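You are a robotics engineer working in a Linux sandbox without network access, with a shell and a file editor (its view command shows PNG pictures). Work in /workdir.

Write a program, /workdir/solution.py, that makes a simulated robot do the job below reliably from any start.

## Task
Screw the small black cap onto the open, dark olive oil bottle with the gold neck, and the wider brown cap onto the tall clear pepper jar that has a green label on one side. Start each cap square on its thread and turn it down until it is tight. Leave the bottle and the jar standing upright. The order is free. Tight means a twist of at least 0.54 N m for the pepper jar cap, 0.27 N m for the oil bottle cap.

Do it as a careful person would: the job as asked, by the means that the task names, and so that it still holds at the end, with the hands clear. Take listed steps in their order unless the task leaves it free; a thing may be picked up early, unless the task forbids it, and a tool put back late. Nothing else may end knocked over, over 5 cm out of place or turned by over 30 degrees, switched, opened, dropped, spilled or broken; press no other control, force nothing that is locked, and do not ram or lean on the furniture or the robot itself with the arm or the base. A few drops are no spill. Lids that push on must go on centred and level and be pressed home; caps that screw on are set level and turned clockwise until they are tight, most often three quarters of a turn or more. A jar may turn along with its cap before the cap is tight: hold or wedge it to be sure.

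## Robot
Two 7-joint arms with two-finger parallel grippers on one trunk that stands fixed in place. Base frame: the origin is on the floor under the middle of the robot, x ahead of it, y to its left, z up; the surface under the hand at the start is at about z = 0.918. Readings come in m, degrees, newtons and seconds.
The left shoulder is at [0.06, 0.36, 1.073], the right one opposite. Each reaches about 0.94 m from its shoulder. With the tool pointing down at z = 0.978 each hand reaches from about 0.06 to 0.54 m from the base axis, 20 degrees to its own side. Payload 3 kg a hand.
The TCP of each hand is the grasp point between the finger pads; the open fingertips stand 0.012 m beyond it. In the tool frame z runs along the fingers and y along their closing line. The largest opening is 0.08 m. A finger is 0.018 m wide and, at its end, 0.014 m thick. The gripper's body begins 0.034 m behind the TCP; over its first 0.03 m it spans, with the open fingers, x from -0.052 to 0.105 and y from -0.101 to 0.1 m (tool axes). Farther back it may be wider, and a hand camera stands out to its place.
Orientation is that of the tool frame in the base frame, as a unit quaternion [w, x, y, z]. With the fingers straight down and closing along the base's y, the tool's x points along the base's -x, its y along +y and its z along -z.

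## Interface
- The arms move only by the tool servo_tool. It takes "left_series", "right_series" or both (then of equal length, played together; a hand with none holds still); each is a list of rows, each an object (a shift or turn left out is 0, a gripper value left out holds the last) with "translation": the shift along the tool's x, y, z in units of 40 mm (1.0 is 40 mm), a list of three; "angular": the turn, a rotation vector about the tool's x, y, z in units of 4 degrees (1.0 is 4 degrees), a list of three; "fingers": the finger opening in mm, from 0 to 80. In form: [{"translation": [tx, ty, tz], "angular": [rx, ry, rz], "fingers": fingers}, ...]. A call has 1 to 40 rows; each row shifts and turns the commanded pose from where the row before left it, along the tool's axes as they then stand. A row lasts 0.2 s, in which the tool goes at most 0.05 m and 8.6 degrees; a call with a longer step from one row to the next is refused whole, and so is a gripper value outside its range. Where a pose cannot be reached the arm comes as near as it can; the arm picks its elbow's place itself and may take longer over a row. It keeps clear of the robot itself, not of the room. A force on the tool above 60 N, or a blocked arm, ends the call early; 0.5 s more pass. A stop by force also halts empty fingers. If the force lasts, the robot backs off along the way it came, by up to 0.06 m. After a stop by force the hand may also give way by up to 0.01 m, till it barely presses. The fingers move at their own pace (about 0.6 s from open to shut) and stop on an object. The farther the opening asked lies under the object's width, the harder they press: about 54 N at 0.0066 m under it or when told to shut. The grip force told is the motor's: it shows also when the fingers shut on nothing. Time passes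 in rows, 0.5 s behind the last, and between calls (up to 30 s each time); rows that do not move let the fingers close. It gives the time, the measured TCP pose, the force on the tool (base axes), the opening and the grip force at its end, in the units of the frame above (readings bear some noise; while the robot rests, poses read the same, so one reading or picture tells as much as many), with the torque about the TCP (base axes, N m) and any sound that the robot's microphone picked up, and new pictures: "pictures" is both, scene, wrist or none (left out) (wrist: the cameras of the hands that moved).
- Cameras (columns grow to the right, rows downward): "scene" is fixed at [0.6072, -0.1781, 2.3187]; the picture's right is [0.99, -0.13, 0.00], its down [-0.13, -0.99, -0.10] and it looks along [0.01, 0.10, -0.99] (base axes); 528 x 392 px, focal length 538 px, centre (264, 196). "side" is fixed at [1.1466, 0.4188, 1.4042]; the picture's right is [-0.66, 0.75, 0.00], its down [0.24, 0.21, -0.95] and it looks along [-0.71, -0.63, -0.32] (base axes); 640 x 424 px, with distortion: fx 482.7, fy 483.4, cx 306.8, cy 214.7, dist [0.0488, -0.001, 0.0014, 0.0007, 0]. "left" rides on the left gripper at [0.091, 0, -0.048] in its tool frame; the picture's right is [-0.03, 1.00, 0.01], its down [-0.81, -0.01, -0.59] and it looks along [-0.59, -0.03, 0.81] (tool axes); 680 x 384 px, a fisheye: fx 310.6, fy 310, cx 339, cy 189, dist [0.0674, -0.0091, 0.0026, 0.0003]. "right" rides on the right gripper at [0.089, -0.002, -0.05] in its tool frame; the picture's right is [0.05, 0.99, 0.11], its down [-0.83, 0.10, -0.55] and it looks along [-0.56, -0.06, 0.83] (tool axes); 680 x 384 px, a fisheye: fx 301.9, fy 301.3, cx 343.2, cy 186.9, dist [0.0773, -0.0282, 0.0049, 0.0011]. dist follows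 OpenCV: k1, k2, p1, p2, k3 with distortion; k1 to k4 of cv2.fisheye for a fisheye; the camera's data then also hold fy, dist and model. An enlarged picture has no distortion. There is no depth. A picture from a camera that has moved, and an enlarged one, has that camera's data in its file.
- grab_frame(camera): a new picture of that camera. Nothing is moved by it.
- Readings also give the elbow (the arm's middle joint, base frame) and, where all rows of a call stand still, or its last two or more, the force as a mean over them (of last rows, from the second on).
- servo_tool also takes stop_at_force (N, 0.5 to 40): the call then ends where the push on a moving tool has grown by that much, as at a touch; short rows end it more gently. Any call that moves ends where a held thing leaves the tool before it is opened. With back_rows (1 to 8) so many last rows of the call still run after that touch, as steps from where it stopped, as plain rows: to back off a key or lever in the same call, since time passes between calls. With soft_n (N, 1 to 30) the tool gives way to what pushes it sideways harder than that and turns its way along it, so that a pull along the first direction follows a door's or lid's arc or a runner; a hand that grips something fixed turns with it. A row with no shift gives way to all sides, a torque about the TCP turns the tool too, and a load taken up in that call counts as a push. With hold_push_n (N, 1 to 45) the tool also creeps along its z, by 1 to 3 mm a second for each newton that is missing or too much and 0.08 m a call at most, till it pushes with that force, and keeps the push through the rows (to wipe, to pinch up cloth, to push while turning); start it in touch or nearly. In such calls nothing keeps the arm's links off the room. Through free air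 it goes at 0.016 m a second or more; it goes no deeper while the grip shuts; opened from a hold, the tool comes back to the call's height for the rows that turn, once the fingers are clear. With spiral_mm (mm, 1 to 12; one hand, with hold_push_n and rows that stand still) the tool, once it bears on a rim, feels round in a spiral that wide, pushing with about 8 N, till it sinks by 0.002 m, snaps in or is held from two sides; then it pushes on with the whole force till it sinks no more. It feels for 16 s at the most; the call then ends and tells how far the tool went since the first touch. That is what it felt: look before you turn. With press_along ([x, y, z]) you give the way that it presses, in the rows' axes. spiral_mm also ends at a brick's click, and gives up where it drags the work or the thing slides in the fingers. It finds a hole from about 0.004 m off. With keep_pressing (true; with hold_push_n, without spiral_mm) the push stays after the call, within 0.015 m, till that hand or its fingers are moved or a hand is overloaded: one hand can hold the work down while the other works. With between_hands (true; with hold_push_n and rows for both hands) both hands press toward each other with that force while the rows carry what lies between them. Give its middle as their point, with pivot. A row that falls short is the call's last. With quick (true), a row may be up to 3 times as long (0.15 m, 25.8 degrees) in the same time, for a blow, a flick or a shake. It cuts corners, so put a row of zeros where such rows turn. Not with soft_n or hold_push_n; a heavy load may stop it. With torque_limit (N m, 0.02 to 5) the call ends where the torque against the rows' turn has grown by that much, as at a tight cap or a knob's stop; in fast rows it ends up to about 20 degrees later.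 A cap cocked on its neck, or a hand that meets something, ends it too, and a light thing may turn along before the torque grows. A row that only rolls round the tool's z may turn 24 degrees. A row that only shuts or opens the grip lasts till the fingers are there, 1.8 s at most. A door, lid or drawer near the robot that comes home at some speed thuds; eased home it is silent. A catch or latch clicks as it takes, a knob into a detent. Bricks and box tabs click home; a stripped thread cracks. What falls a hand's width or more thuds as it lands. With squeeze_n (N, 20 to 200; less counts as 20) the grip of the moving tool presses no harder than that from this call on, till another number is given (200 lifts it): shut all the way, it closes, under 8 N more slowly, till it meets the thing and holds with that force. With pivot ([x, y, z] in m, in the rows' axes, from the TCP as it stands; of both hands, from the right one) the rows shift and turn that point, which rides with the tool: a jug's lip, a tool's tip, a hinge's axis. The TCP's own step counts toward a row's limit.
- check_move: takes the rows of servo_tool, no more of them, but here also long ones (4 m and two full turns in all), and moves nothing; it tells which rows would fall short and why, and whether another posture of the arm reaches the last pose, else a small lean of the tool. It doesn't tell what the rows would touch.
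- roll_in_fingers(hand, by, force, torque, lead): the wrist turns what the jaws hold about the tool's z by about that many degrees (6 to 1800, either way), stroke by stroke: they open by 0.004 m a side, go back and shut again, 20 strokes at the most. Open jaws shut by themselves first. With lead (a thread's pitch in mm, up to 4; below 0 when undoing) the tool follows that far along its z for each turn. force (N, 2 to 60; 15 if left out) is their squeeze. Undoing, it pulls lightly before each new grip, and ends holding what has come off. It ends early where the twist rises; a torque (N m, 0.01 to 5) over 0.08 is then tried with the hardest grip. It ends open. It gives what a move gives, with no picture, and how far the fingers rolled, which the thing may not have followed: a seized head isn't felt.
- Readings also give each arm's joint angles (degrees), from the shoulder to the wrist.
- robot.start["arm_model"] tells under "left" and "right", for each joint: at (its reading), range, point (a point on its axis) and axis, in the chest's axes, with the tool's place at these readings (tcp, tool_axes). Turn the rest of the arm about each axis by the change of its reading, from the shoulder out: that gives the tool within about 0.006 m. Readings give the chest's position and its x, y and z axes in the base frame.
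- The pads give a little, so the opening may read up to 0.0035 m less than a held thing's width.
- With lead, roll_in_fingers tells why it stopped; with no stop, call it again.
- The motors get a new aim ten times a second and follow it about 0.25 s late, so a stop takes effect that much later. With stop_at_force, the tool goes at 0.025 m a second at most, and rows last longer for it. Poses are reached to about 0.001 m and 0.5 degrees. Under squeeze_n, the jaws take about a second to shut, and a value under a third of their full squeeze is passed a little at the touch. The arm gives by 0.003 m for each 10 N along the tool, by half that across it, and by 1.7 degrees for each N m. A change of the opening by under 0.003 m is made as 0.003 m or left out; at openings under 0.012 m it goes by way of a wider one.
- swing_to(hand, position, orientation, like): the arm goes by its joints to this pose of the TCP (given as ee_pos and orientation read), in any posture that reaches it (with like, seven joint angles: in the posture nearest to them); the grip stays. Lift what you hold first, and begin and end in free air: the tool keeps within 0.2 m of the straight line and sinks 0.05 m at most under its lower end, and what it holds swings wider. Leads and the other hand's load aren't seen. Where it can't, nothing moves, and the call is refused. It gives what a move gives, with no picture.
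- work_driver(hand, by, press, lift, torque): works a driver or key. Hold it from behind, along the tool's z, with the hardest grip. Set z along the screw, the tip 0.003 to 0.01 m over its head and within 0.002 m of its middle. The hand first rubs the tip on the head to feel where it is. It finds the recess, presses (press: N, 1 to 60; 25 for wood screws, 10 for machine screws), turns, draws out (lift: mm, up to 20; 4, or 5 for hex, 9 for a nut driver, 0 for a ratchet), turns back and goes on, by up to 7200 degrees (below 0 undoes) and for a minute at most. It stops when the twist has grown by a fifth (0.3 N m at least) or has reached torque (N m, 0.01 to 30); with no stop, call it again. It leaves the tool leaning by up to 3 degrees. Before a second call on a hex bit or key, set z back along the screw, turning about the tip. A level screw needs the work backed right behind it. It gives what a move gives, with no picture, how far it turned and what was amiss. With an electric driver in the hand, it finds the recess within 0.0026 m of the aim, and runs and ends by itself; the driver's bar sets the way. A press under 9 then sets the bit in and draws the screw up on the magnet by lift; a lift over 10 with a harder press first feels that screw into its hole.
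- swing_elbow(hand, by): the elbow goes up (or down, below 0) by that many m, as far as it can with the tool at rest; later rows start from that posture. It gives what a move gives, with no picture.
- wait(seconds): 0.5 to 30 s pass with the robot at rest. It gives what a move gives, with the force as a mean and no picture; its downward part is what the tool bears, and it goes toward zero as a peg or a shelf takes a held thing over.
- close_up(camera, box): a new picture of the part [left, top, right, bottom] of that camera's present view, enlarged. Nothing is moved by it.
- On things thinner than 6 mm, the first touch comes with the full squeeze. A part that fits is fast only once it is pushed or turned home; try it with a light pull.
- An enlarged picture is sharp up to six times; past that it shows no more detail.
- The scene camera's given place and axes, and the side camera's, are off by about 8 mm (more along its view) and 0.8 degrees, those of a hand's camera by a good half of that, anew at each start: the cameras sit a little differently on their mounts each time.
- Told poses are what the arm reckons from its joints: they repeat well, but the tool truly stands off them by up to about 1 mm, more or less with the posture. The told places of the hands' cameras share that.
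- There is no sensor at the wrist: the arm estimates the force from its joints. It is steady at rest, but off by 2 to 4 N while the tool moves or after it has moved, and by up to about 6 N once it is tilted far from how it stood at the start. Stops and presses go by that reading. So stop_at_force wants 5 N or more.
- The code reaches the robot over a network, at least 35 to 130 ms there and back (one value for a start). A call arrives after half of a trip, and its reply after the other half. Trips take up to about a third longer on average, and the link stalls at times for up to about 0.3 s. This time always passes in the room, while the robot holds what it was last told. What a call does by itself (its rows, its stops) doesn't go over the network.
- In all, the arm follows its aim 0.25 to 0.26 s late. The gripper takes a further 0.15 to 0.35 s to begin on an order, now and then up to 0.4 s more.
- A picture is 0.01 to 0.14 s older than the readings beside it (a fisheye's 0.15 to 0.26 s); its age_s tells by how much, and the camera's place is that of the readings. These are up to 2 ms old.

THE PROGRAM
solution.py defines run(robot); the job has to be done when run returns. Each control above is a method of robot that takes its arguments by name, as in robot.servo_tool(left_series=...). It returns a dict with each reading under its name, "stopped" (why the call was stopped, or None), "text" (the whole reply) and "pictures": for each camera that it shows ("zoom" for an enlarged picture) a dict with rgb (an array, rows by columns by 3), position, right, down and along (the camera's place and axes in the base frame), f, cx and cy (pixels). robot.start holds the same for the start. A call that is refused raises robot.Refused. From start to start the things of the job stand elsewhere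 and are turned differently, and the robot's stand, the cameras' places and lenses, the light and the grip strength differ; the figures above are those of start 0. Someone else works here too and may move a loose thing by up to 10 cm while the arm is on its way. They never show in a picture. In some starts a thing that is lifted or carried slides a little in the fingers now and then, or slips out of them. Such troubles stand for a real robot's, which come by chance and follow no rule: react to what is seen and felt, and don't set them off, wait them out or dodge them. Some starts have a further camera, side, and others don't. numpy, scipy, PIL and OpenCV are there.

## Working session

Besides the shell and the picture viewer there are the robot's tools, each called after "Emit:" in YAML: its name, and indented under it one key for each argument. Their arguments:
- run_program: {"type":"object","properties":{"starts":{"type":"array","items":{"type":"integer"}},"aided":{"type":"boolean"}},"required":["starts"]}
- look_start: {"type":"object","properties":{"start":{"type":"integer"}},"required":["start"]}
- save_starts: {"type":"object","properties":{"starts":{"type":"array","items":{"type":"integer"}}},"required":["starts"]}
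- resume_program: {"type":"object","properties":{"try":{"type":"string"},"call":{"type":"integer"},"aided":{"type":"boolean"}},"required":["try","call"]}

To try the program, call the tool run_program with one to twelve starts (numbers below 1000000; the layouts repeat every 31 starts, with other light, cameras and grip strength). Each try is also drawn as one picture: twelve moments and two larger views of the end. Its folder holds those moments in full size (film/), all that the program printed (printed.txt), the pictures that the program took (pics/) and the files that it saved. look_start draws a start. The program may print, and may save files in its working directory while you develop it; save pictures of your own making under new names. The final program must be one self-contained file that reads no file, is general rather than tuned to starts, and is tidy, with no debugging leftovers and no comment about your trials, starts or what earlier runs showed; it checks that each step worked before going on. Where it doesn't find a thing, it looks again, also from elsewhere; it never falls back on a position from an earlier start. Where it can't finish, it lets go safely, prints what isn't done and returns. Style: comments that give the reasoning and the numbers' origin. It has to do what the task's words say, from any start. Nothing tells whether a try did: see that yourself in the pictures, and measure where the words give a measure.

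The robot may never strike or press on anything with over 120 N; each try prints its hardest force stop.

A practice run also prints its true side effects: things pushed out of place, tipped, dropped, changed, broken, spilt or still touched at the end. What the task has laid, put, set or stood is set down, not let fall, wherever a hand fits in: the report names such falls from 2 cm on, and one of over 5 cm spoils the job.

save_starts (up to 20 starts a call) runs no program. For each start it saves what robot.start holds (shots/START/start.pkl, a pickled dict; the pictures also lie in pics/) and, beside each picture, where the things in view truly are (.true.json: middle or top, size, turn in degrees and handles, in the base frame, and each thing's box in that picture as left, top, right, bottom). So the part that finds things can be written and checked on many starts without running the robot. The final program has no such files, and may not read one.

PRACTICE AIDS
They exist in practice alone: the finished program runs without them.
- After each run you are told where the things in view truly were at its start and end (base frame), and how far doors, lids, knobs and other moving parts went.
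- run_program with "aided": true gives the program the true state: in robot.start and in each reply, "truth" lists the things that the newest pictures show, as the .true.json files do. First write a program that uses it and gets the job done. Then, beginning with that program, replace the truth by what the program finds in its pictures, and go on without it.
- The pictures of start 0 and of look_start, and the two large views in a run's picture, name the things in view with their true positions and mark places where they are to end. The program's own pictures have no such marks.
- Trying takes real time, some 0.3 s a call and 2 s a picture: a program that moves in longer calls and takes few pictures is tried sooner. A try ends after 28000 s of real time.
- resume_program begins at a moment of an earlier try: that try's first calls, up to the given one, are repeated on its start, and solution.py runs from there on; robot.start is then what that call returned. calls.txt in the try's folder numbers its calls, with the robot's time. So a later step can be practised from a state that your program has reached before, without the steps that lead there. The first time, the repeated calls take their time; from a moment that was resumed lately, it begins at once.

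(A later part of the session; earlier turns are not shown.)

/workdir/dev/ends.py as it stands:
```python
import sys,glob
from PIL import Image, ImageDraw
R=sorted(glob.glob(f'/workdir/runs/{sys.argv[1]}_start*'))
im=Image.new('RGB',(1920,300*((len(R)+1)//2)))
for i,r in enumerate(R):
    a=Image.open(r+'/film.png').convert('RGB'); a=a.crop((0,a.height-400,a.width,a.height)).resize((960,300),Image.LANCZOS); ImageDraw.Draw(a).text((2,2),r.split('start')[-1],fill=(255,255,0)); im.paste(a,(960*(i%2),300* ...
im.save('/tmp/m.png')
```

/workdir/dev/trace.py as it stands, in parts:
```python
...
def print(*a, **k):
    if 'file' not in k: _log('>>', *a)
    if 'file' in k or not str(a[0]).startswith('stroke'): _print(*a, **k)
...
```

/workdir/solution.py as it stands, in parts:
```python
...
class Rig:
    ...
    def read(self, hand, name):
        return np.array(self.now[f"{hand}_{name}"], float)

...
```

View /tmp/m.png

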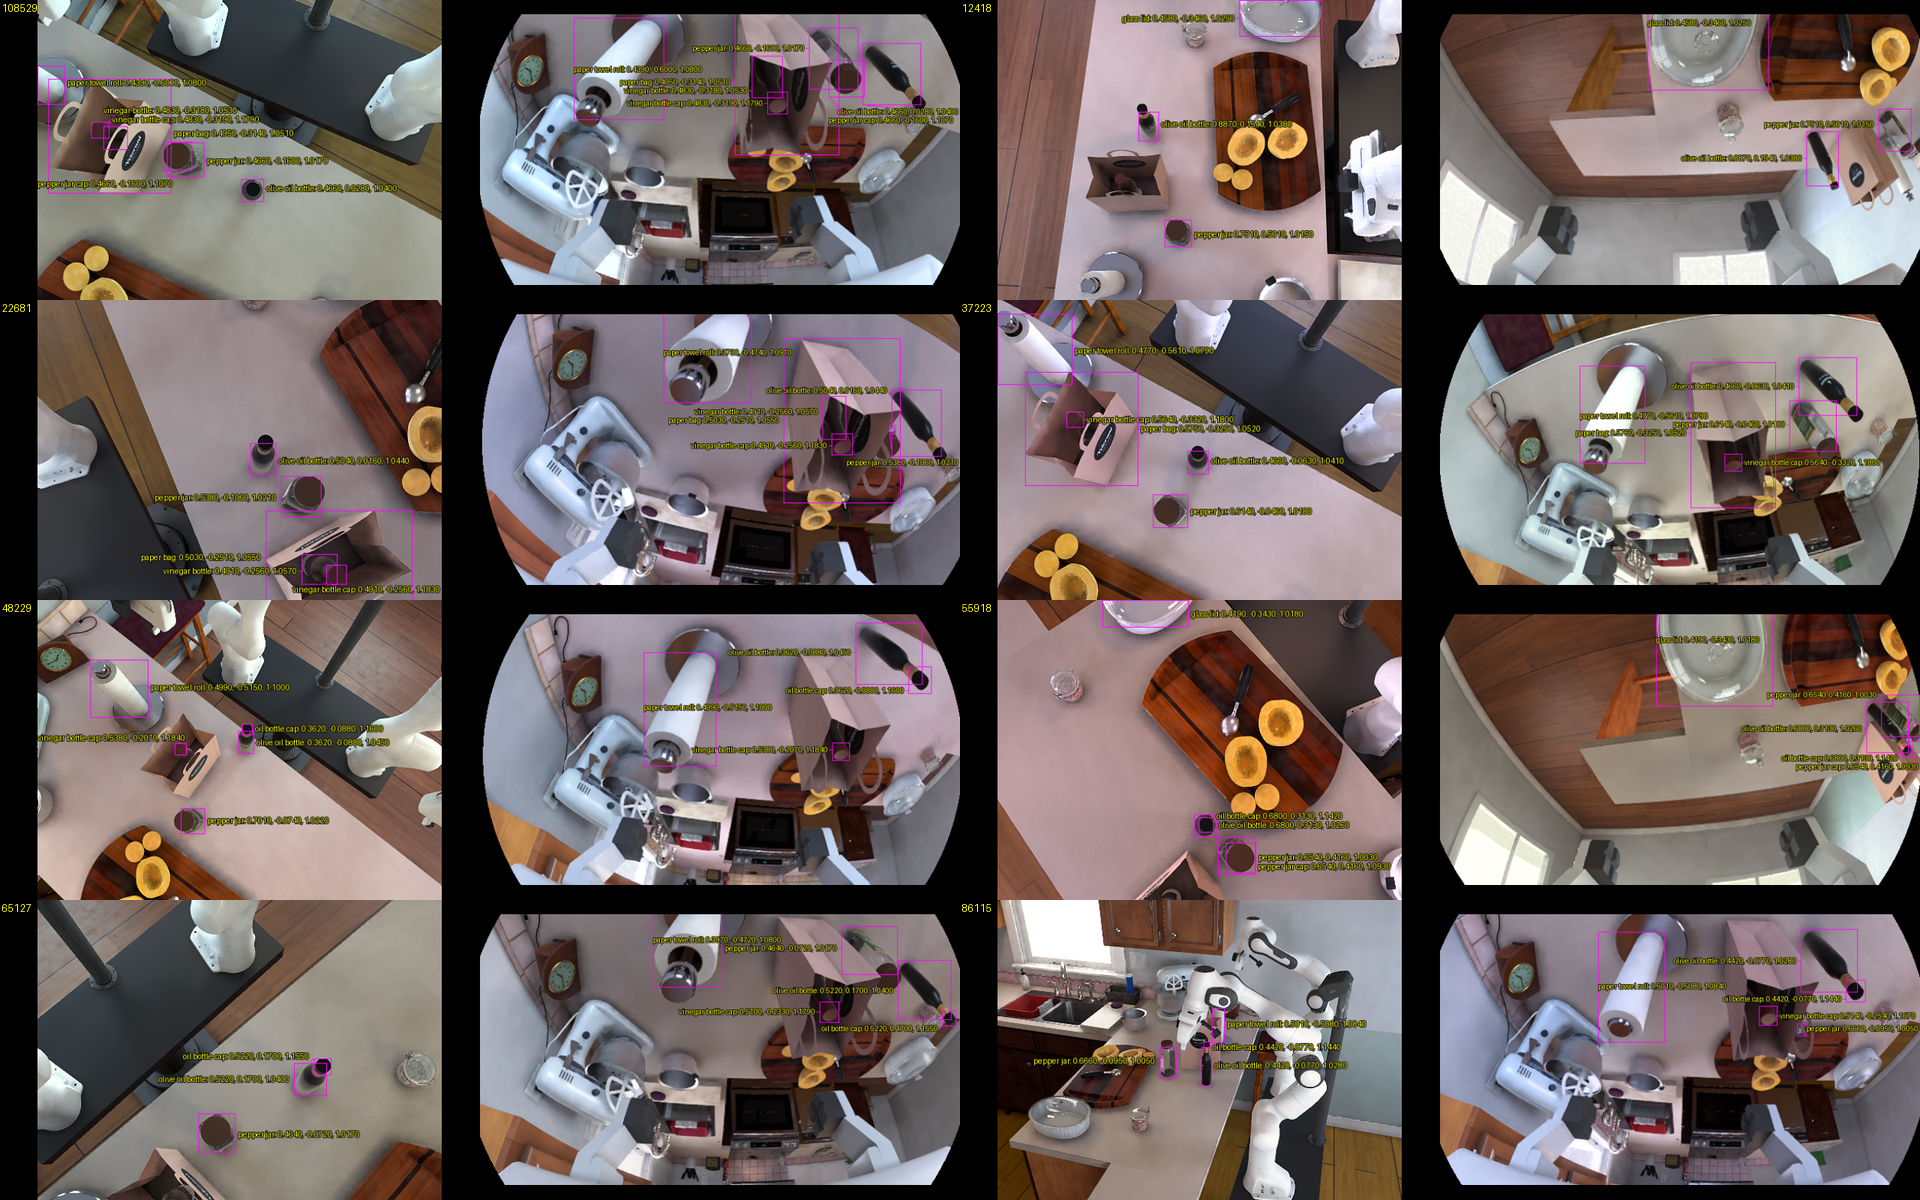

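```bash
cd /workdir && head -c 600 runs/073_start55918/calls.txt; echo; grep -n -i "stop" runs/073_start108529/calls.txt | grep -v stop_at | head; ls runs/073_start55918/pics | grep png | tr '\n' ' ' | cut -c1-2500
```

```text
1 1.0 s servo_tool
2 1.8 s servo_tool
3 3.4 s servo_tool
4 4.2 s servo_tool
5 7.4 s servo_tool
6 10.7 s servo_tool
7 13.9 s servo_tool
8 17.1 s servo_tool
9 20.4 s servo_tool
10 23.6 s servo_tool
11 26.8 s servo_tool
12 30.1 s servo_tool
13 33.3 s servo_tool
14 36.6 s servo_tool
15 39.8 s servo_tool
16 43.0 s servo_tool
17 74.5 s swing_to
18 75.9 s swing_to
19 77.3 s swing_to
20 78.5 s servo_tool
21 80.1 s swing_to
22 81.6 s swing_to
23 83.1 s swing_to
24 84.2 s wait
25 84.3 s grab_frame
26 85.9 s servo_tool
27 87.0 s wait
28 87.1 s grab_frame
29 89.1 s servo_tool
30 90.8 s servo_tool
31 93.0 
000_left.png 000_right.png 000_scene.png 000_side.png 005_left.png 005_right.png 007_left.png 007_right.png 008_left.png 008_right.png 010_left.png 010_right.png 011_left.png 011_right.png 013_left.png 013_right.png 014_left.png 014_right.png 016_left.png 016_right.png 017_left.png 017_right.png 019_left.png 019_right.png 020_left.png 020_right.png 022_left.png 022_right.png 033_left.png 037_left.png 047_left.png 050_left.png 058_left.png 070_left.png 075_left.png 085_right.png 089_right.png 097_left.png 100_left.png 107_left.png 114_left.png 123_left.png 130_left.png 139_left.png 146_left.png 159_left.png 162_left.png 175_left.png 185_left.png 185_right.png 186_left.png 186_right.png 187_left.png 187_right.png 189_left.png 189_right.png 190_left.png 190_right.png 191_left.png 191_right.png 192_left.png 192_right.png 193_left.png 193_right.png 194_left.png 194_right.png 196_left.png 196_right.png 197_left.png 197_right.png 198_left.png 198_right.png 208_left.png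 211_left.png 219_left.png 222_left.png 230_left.png 234_left.png 244_right.png 247_right.png 256_left.png 259_left.png 265_left.png 271_left.png 278_left.png 285_left.png 292_left.png 307_left.png 317_left.png 324_left.png 333_left.png 336_left.png 349_left.png 
```

Emit:
run_program:
  starts: [155030,201407,273919,318262,462013,587340,731958,864271]

```text
start 155030: the program ran to its end; ended at 338 s after 210 calls; force stops 0; side effects: none; picture: runs/074_start155030/film.png
truly, at the start (base frame, m): olive oil bottle middle [0.387, -0.072, 1.041], turned -136.0 degrees; pepper jar middle [0.671, -0.153, 1.018], turned -5.0 degrees; vinegar bottle cap middle [0.526, -0.324, 1.18], turned -163.0 degrees; paper bag middle [0.538, -0.319, 1.052]; vinegar bottle middle [0.526, -0.324, 1.054], turned -163.0 degrees; paper towel roll middle [0.502, -0.591, 1.089], turned -143.0 degrees; squash end middle [0.828, -0.261, 0.969], turned -173.0 degrees; pepper jar cap middle [0.645, -0.033, 0.931], turned -126.0 degrees
truly, at the end (base frame, m): olive oil bottle middle [0.387, -0.074, 1.041], turned -137.0 degrees; pepper jar middle [0.672, -0.154, 1.018], turned -5.0 degrees; vinegar bottle cap middle [0.526, -0.324, 1.18], turned -163.0 degrees; paper towel roll middle [0.502, -0.591, 1.089], turned -143.0 degrees; paper bag middle [0.538, -0.319, 1.052]; oil bottle cap middle [0.387, -0.074, 1.156], turned -105.0 degrees; vinegar bottle middle [0.526, -0.324, 1.054], turned -163.0 degrees
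truly, parts that move: salt jar clasp turns from 0 (shut) to 100 (open) degrees: 0 at the start, 0 to 0 on the way, 0 at the end; salt jar lid turns from 0 (shut) to 125 (open) degrees: -0 at the start, -0 to -0 on the way, -0 at the end
The black cap is tight on the oil bottle: 0.66 N m after 271 degrees.
The brown cap is tight on the pepper jar: 1.18 N m after 274 degrees.

start 201407: the program ran to its end; ended at 492 s after 276 calls; force stops 0; side effects: none; picture: runs/074_start201407/film.png
truly, at the start (base frame, m): olive oil bottle middle [0.527, -0.195, 1.04], turned 125.0 degrees; pepper jar middle [0.792, -0.124, 1.017], turned 151.0 degrees; vinegar bottle cap middle [0.646, -0.301, 1.179], turned -153.0 degrees; paper bag middle [0.657, -0.294, 1.051]; vinegar bottle middle [0.646, -0.301, 1.053], turned -153.0 degrees; salt jar clasp middle [0.723, 0.36, 1.004], turned to 0.0 degrees (shut 0.0, open 100.0); oil bottle cap middle [0.668, 0.094, 0.928], turned -32.0 degrees; salt jar lid middle [0.753, 0.39, 0.999], turned to -0.0 degrees (shut 0.0, open 125.0)
truly, at the end (base frame, m): olive oil bottle middle [0.527, -0.196, 1.04], turned 124.0 degrees; pepper jar middle [0.793, -0.126, 1.017], turned 149.0 degrees; oil bottle cap middle [0.527, -0.196, 1.155], turned -48.0 degrees; vinegar bottle cap middle [0.646, -0.301, 1.179], turned -153.0 degrees
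truly, parts that move: salt jar clasp turns from 0 (shut) to 100 (open) degrees: 0 at the start, 0 to 0 on the way, 0 at the end; salt jar lid turns from 0 (shut) to 125 (open) degrees: -0 at the start, -0 to -0 on the way, -0 at the end
The black cap is tight on the oil bottle: 0.47 N m after 273 degrees.
The brown cap is tight on the pepper jar: 1.13 N m after 274 degrees.

start 273919: the program ran to its end; ended at 636 s after 333 calls; force stops 0; side effects: none; picture: runs/074_start273919/film.png
truly, at the start (base frame, m): olive oil bottle middle [0.386, -0.098, 1.026], turned -124.0 degrees; pepper jar middle [0.519, -0.038, 1.003], turned 14.0 degrees; vinegar bottle cap middle [0.47, -0.312, 1.166], turned -153.0 degrees; paper bag middle [0.481, -0.305, 1.038]; vinegar bottle middle [0.47, -0.312, 1.039], turned -153.0 degrees; salt jar lid middle [0.596, 0.368, 0.985], turned to -0.0 degrees (shut 0.0, open 125.0); salt jar clasp middle [0.557, 0.385, 0.991], turned to 0.0 degrees (shut 0.0, open 100.0); oil bottle cap middle [0.563, 0.1, 0.914], turned -86.0 degrees; paper towel roll middle [0.401, -0.526, 1.085], turned -123.0 degrees; salt jar middle [0.597, 0.368, 0.942], turned -113.0 degrees; pepper jar cap middle [0.605, -0.051, 0.917], turned -98.0 degrees
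truly, at the end (base frame, m): olive oil bottle middle [0.387, -0.095, 1.026], turned -124.0 degrees; pepper jar middle [0.52, -0.039, 1.003], turned 14.0 degrees; vinegar bottle cap middle [0.47, -0.312, 1.166], turned -153.0 degrees; paper towel roll middle [0.401, -0.526, 1.085], turned -123.0 degrees; oil bottle cap middle [0.387, -0.095, 1.142], turned 19.0 degrees; paper bag middle [0.481, -0.305, 1.038]; vinegar bottle middle [0.47, -0.312, 1.039], turned -153.0 degrees
truly, parts that move: salt jar lid turns from 0 (shut) to 125 (open) degrees: -0 at the start, -0 to -0 on the way, -0 at the end; salt jar clasp turns from 0 (shut) to 100 (open) degrees: 0 at the start, 0 to 0 on the way, 0 at the end; food cupboard right door turns from 0 (shut) to 105 (open) degrees: 0 at the start, 0 to 0 on the way, 0 at the end
The black cap is tight on the oil bottle: 0.65 N m after 272 degrees.
Looking again, since the right arm was stopped: stopped in row 1 (right hand): the held thing left the tool; the commanded pose is now the measured one.
Looking again, since the left arm was stopped: stopped in row 4 (left hand): the held thing left the tool; the commanded pose is now the measured one.
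The brown cap is tight on the pepper jar: 0.85 N m after 273 degrees.

start 318262: the program ran to its end; ended at 386 s after 259 calls; force stops 0; side effects: none; picture: runs/074_start318262/film.png
truly, at the start (base frame, m): olive oil bottle middle [0.412, -0.103, 1.028], turned -120.0 degrees; pepper jar middle [0.541, -0.017, 1.005], turned 36.0 degrees; vinegar bottle cap middle [0.53, -0.213, 1.168], turned -154.0 degrees; paper bag middle [0.541, -0.205, 1.039]; vinegar bottle middle [0.53, -0.212, 1.041], turned -154.0 degrees; paper towel roll middle [0.472, -0.451, 1.08], turned -109.0 degrees; salt jar clasp middle [0.579, 0.383, 0.993], turned to 0.0 degrees (shut 0.0, open 100.0); salt jar lid middle [0.614, 0.408, 0.987], turned to -0.0 degrees (shut 0.0, open 125.0); oil bottle cap middle [0.563, 0.173, 0.916], turned -73.0 degrees; salt jar middle [0.615, 0.408, 0.944], turned -55.0 degrees; paper towel stand middle [0.472, -0.45, 1.073], turned -79.0 degrees; pepper jar cap middle [0.624, 0.082, 0.919], turned -74.0 degrees
truly, at the end (base frame, m): olive oil bottle middle [0.412, -0.104, 1.028], turned -120.0 degrees; pepper jar middle [0.541, -0.017, 1.005], turned 34.0 degrees; vinegar bottle cap middle [0.531, -0.212, 1.167], turned -154.0 degrees; paper towel roll middle [0.472, -0.451, 1.08], turned -109.0 degrees; oil bottle cap middle [0.412, -0.104, 1.144], turned 2.0 degrees
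truly, parts that move: salt jar clasp turns from 0 (shut) to 100 (open) degrees: 0 at the start, 0 to 0 on the way, 0 at the end; salt jar lid turns from 0 (shut) to 125 (open) degrees: -0 at the start, -0 to -0 on the way, -0 at the end; food cupboard right door turns from 0 (shut) to 105 (open) degrees: 0 at the start, 0 to 0 on the way, 0 at the end
The brown cap is tight on the pepper jar: 0.93 N m after 274 degrees.
The black cap is tight on the oil bottle: 0.78 N m after 273 degrees.

start 462013: the program ran to its end; ended at 471 s after 273 calls; force stops 0; side effects: none; picture: runs/074_start462013/film.png
truly, at the start (base frame, m): olive oil bottle middle [0.502, 0.016, 1.044], turned 140.0 degrees; pepper jar middle [0.545, -0.121, 1.021], turned 33.0 degrees; vinegar bottle cap middle [0.491, -0.256, 1.183], turned -165.0 degrees; paper bag middle [0.503, -0.251, 1.055]; vinegar bottle middle [0.491, -0.256, 1.057], turned -165.0 degrees; paper towel roll middle [0.373, -0.474, 1.091], turned -81.0 degrees
truly, at the end (base frame, m): olive oil bottle middle [0.504, 0.016, 1.044], turned 139.0 degrees; pepper jar middle [0.554, -0.107, 1.021], turned 34.0 degrees; vinegar bottle cap middle [0.491, -0.256, 1.183], turned -165.0 degrees; paper towel roll middle [0.373, -0.474, 1.091], turned -81.0 degrees; paper bag middle [0.503, -0.251, 1.055]; vinegar bottle middle [0.491, -0.256, 1.057], turned -165.0 degrees
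truly, parts that move: salt jar clasp turns from 0 (shut) to 100 (open) degrees: 0 at the start, 0 to 0 on the way, 0 at the end; salt jar lid turns from 0 (shut) to 125 (open) degrees: -0 at the start, -0 to -0 on the way, -0 at the end; food cupboard right door turns from 0 (shut) to 105 (open) degrees: 0 at the start, 0 to 0 on the way, 0 at the end
The black cap is tight on the oil bottle: 0.70 N m after 274 degrees.
The brown cap is tight on the pepper jar: 0.88 N m after 274 degrees.

start 587340: the program ran to its end; ended at 707 s after 350 calls; force stops 0; side effects: none; picture: runs/074_start587340/film.png
truly, at the start (base frame, m): olive oil bottle middle [0.882, 0.143, 1.028], turned 12.0 degrees; pepper jar middle [0.746, 0.445, 1.005], turned -88.0 degrees; squash end middle [0.543, 0.315, 0.958], turned 47.0 degrees; ice cream scoop middle [0.427, 0.06, 0.962], turned 33.0 degrees; glass lid middle [0.403, -0.363, 1.018], turned -174.0 degrees
truly, at the end (base frame, m): olive oil bottle middle [0.902, 0.142, 1.028], turned 11.0 degrees; pepper jar middle [0.735, 0.452, 1.005], turned -88.0 degrees; glass lid middle [0.403, -0.363, 1.018], turned -174.0 degrees
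truly, parts that move: salt jar lid turns from 0 (shut) to 125 (open) degrees: -0 at the start, -0 to -0 on the way, -0 at the end; salt jar clasp turns from 0 (shut) to 100 (open) degrees: 0 at the start, 0 to 0 on the way, 0 at the end
Looking again, since the left arm was stopped: stopped in row 18 (left hand): the held thing left the tool; the commanded pose is now the measured one.
The black cap is tight on the oil bottle: 0.70 N m after 271 degrees.
The brown cap is tight on the pepper jar: 1.07 N m after 272 degrees.
Looking again, since the left arm was stopped: stopped in row 8 (left hand): the held thing left the tool; the commanded pose is now the measured one.

start 731958: the program ran to its end; ended at 633 s after 354 calls; force stops 0; side effects: none; picture: runs/074_start731958/film.png
truly, at the start (base frame, m): olive oil bottle middle [0.726, -0.16, 1.032], turned -154.0 degrees; pepper jar middle [0.857, 0.029, 1.009], turned -46.0 degrees
truly, at the end (base frame, m): olive oil bottle middle [0.725, -0.162, 1.032], turned -154.0 degrees; pepper jar middle [0.841, 0.028, 1.009], turned -47.0 degrees
truly, parts that move: salt jar clasp turns from 0 (shut) to 100 (open) degrees: 0 at the start, 0 to 0 on the way, 0 at the end; salt jar lid turns from 0 (shut) to 125 (open) degrees: -0 at the start, -0 to -0 on the way, -0 at the end
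Looking again, since the left arm was stopped: stopped in row 7 (left hand): the held thing left the tool; the commanded pose is now the measured one.
The black cap is tight on the oil bottle: 0.79 N m after 272 degrees.
Looking again, since the left arm was stopped: stopped in row 1 (left hand): the held thing left the tool; the commanded pose is now the measured one.
The brown cap is tight on the pepper jar: 0.97 N m after 273 degrees.

start 864271: the program ran to its end; ended at 505 s after 295 calls; force stops 0; side effects: none; picture: runs/074_start864271/film.png
truly, at the start (base frame, m): olive oil bottle middle [0.677, 0.406, 1.032], turned -161.0 degrees; pepper jar middle [0.708, 0.292, 1.009], turned 75.0 degrees; ice cream scoop middle [0.419, 0.091, 0.966], turned 37.0 degrees; squash end middle [0.515, 0.354, 0.962], turned 51.0 degrees; squash half middle [0.513, 0.248, 0.985], turned 61.0 degrees; squash half middle [0.378, 0.214, 0.991], turned 55.0 degrees; squash end middle [0.579, 0.336, 0.961], turned 13.0 degrees; carving board middle [0.448, 0.15, 0.931], turned 97.0 degrees; vinegar bottle cap middle [0.872, 0.431, 1.172], turned 23.0 degrees
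truly, at the end (base frame, m): olive oil bottle middle [0.678, 0.408, 1.032], turned -162.0 degrees; pepper jar middle [0.709, 0.293, 1.009], turned 74.0 degrees; oil bottle cap middle [0.678, 0.408, 1.148], turned 25.0 degrees; glass lid middle [0.434, -0.304, 1.022], turned 175.0 degrees
truly, parts that move: salt jar lid turns from 0 (shut) to 125 (open) degrees: -0 at the start, -0 to -0 on the way, -0 at the end; salt jar clasp turns from 0 (shut) to 100 (open) degrees: 0 at the start, 0 to 0 on the way, 0 at the end; pan cupboard first drawer slides from 0 (shut) to 380 (open) mm: 0 at the start, 0 to 0 on the way, 0 at the end
The brown cap is tight on the pepper jar: 0.99 N m after 273 degrees.
The black cap is tight on the oil bottle: 0.51 N m after 267 degrees.
```

```bash
cd /workdir; python dev/ends.py 074; python - <<'EOF'
from PIL import Image
r='runs/073_start55918/pics/'
im=Image.new('RGB',(1360,768))
for i,n in enumerate(['146_left','159_left','162_left','175_left']): im.paste(Image.open(r+n+'.png'),(680*(i%2),384*(i//2)))
im.save('/tmp/a.png')
EOF
```

```text
(no output)
```

View /tmp/m.png

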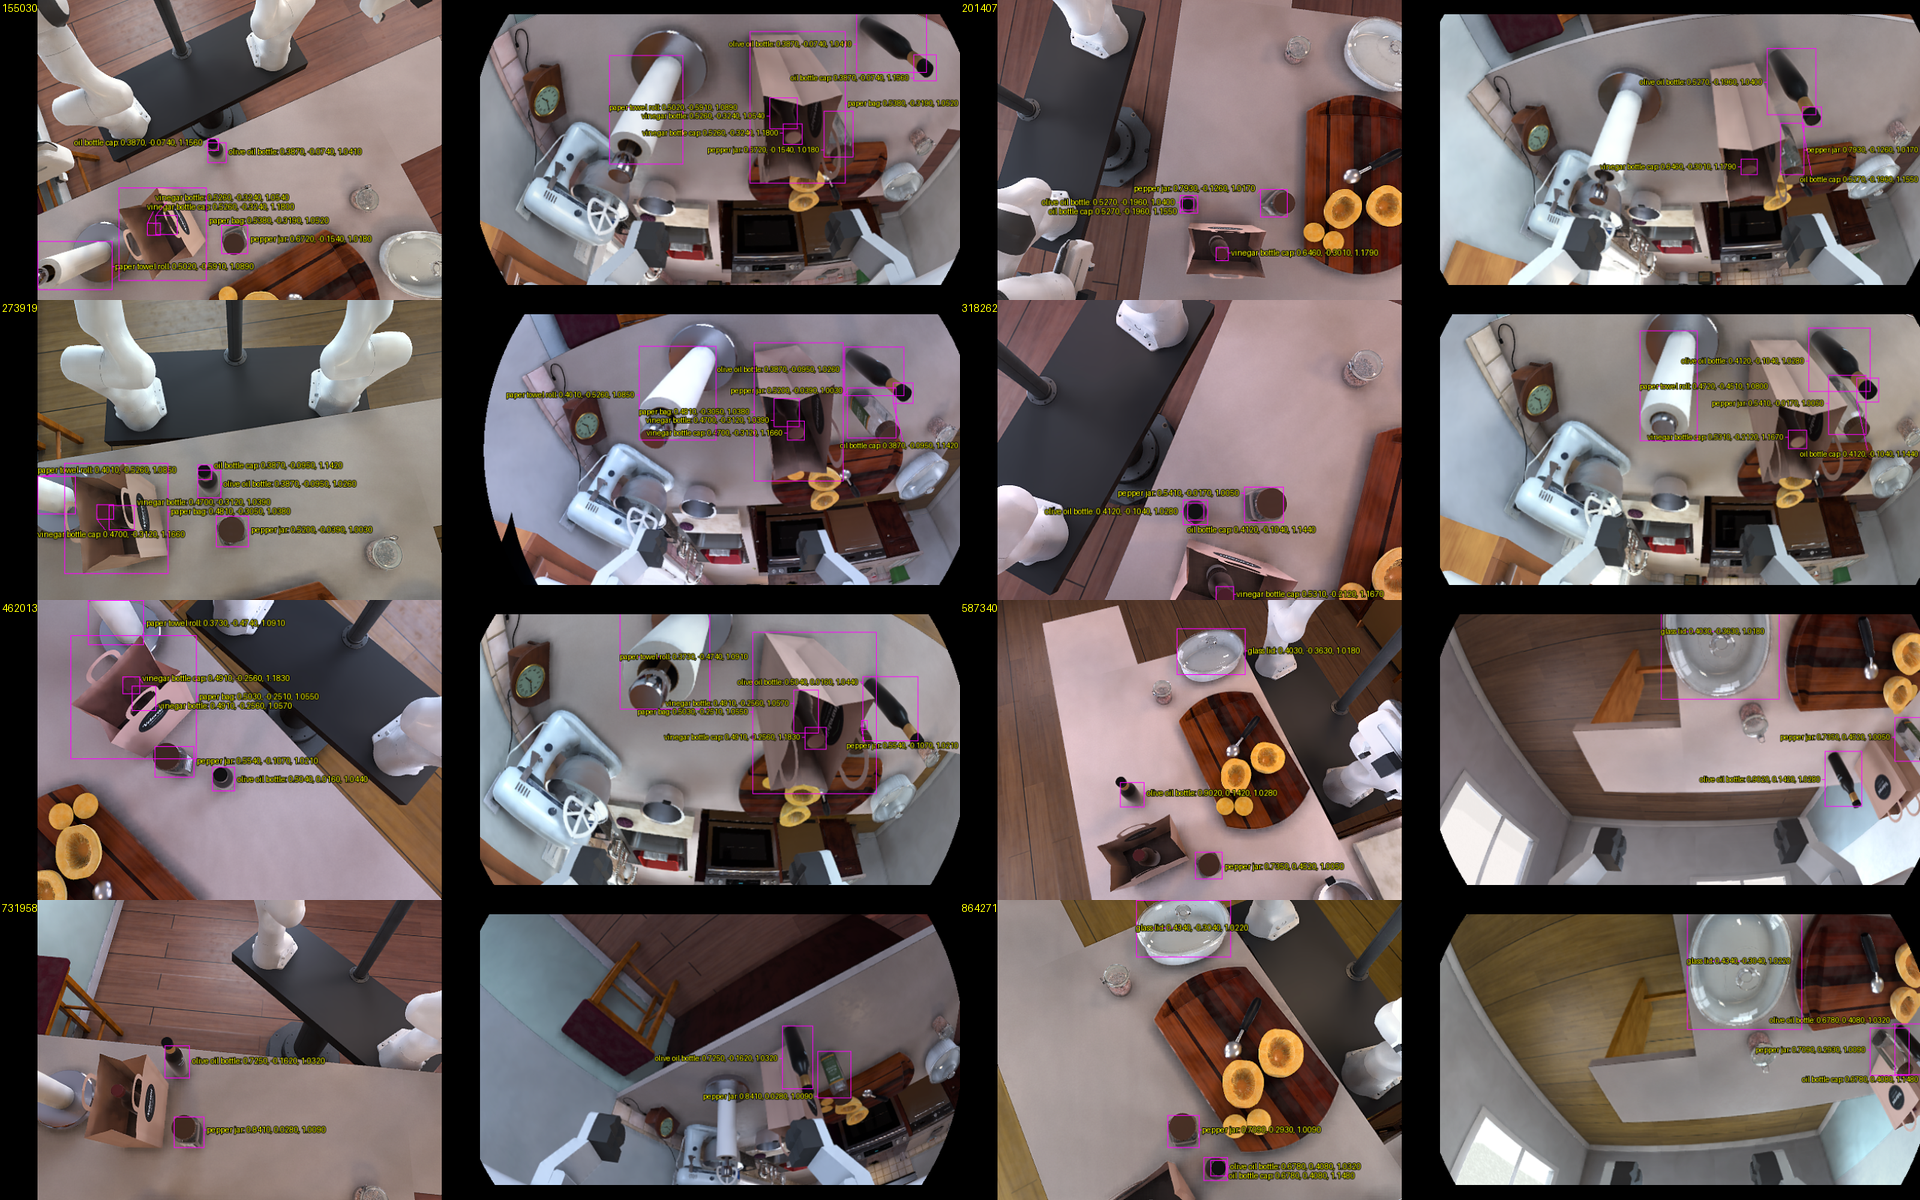

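View /tmp/a.png

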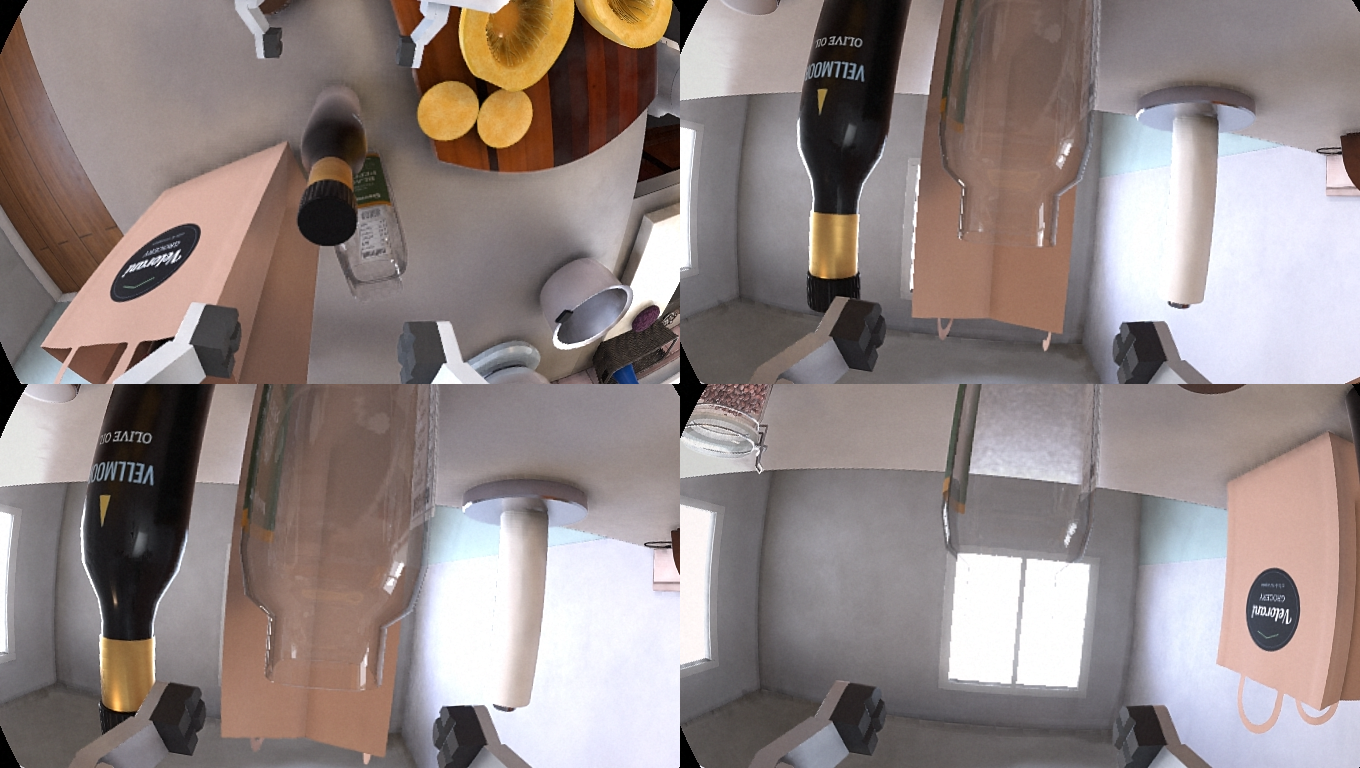

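```bash
cd /workdir && cmp solution.py out/final_v3.py && echo same; cat src/37_calibrate.py; grep -n -i -E "trial|start [0-9]|earlier run|debug|todo:|truth|open\(|pickle|dev" solution.py; python - <<'EOF'
import ast,re,collections
s=open('/workdir/solution.py').read(); t=ast.parse(s)
names=set()
for n in ast.walk(t):
    if isinstance(n,(ast.FunctionDef,ast.ClassDef)): names.add(n.name)
    if isinstance(n,ast.Name) and isinstance(n.ctx,ast.Store): names.add(n.id)
    if isinstance(n,ast.alias): names.add(n.asname or n.name)
c=collections.Counter(re.findall(r'\w+',s))
print('used once:',[n for n in names if c[n]<2])
print([ (s,s%31) for s in (130001,244817,356930,409113,678052,745526,890349,977604)])
EOF
```

```text
same
# ---------------------------------------------------------------------------------------------
# Calibration
# ---------------------------------------------------------------------------------------------

class Pads(Thing):
    """The dark pads of the wide open fingers, in the tool frame: outer edge, rear edge and tip."""

    def __init__(self):
        super().__init__("finger pads", (0.0091, 0.0495, 0, 0.0097))

    def outline(self, eye):
        (x, y, _, tip), rear = self.solids[0], -0.0049
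        return np.vstack([part for s in (1, -1) for part in (
            line((x, s * y, rear + 0.001), (x, s * y, tip - 0.001), (0, -s, 0), DARK, 6),
            line((x - 0.003, s * y, rear), (0.001 - x, s * y, rear), (0, -s, 0), DARK, 6),
            line((x, s * 0.042, tip), (x, s * y, tip), -UP, DARK, 4))])


def calibrate(views):
    """Find how both cameras truly sit on their hands, and correct the views by it.

    The arm's poses are good to 1 mm but the mounts only to 5 mm and 0.5 degrees.  Rays to the
    same feature from two poses must meet, which fixes each camera's turn and, roughly, its place;
    the finger pads in its pictures then fix the place to 0.2 mm.
    """
    sift = cv2.SIFT_create(1500, contrastThreshold=0.015)
    found = []
    for view in views:
        grey = cv2.cvtColor(view.rgb, cv2.COLOR_RGB2GRAY)
        mask = cv2.erode((view.free > 0.9).astype(np.uint8), np.ones((9, 9)))
        keys, codes = sift.detectAndCompute(np.sqrt(grey * 255.0).astype(np.uint8), mask)
        # SIFT doubles the picture first, which shifts its key points by a quarter pixel.
        found.append((view.local_rays(np.array([k.pt for k in keys]).reshape(-1, 2) - 0.25), codes))
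    pairs = []
    for (i, (rays_i, codes_i)), (j, (rays_j, codes_j)) in itertools.combinations(enumerate(found), 2):
        if min(len(rays_i), len(rays_j)) > 2 and norm(views[i].pos - views[j].pos) > 0.04:
            pairs += [(i, j, rays_i[m.queryIdx], rays_j[m.trainIdx])
                      for m, second in cv2.BFMatcher().knnMatch(codes_i, codes_j, 2)
                      if m.distance < 0.75 * second.distance]
    if len(pairs) < 100:
        raise Trouble("the hand cameras show too little to be calibrated")
    first, second, ray_a, ray_b = map(np.array, zip(*pairs))

    def meet(mounts):
        for view in views:
            view.remount(mounts.reshape(2, 6)[HANDS.index(view.hand)])
        pos, axes = np.array([v.pos for v in views]), np.array([v.axes for v in views])
        a, b = dot(axes[first], ray_a[:, None]), dot(axes[second], ray_b[:, None])
        base, n = pos[second] - pos[first], np.cross(a, b)
        miss = dot(base, n) / np.hypot(norm(np.cross(base, a)), norm(np.cross(base, b)))
        depth = dot(np.cross(base, b), n) / (dot(n, n) + 1e-12)
        return miss, depth

    def costs(mounts):
        miss = meet(mounts)[0][good] / scale
        off = [view.pos + view.axes @ tcps[view.hand] - view.hand_pose[0] for view in views if view.hand in tcps]
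        return np.r_[miss / (1 + miss ** 2) ** 0.25, mounts / spread, np.ravel(off) / 5e-5]

    spread = np.tile([0.005] * 3 + [0.008] * 3, 2)
    mounts, tcps = np.zeros(12), {}  # tcps: where each camera sees its TCP, in its own axes
    for scale in (0.008, 0.003, 0.001, 0.001):  # radians; a pixel is about 0.003
        miss, depth = meet(mounts)
        good = (abs(miss) < 4 * scale) & (depth > 0.08)
        for hand in HANDS if scale < 0.002 else ():
            own = [view.in_tool_frame() for view in views if view.hand == hand]
            tcp, _, share = Pads().fit(own, np.zeros(3), 0, 0.01)
            if share > 0.6:
                tcps[hand] = np.mean([(tcp - view.pos) @ view.axes for view in own], 0)
        mounts = least_squares(costs, mounts, x_scale=spread).x
    meet(mounts)
    return dict(zip(HANDS, mounts.reshape(2, 6)))


1766:                if self.current in todo:
used once: ['__getitem__', '__len__']
[(130001, 18), (244817, 10), (356930, 27), (409113, 6), (678052, 20), (745526, 7), (890349, 29), (977604, 19)]
```

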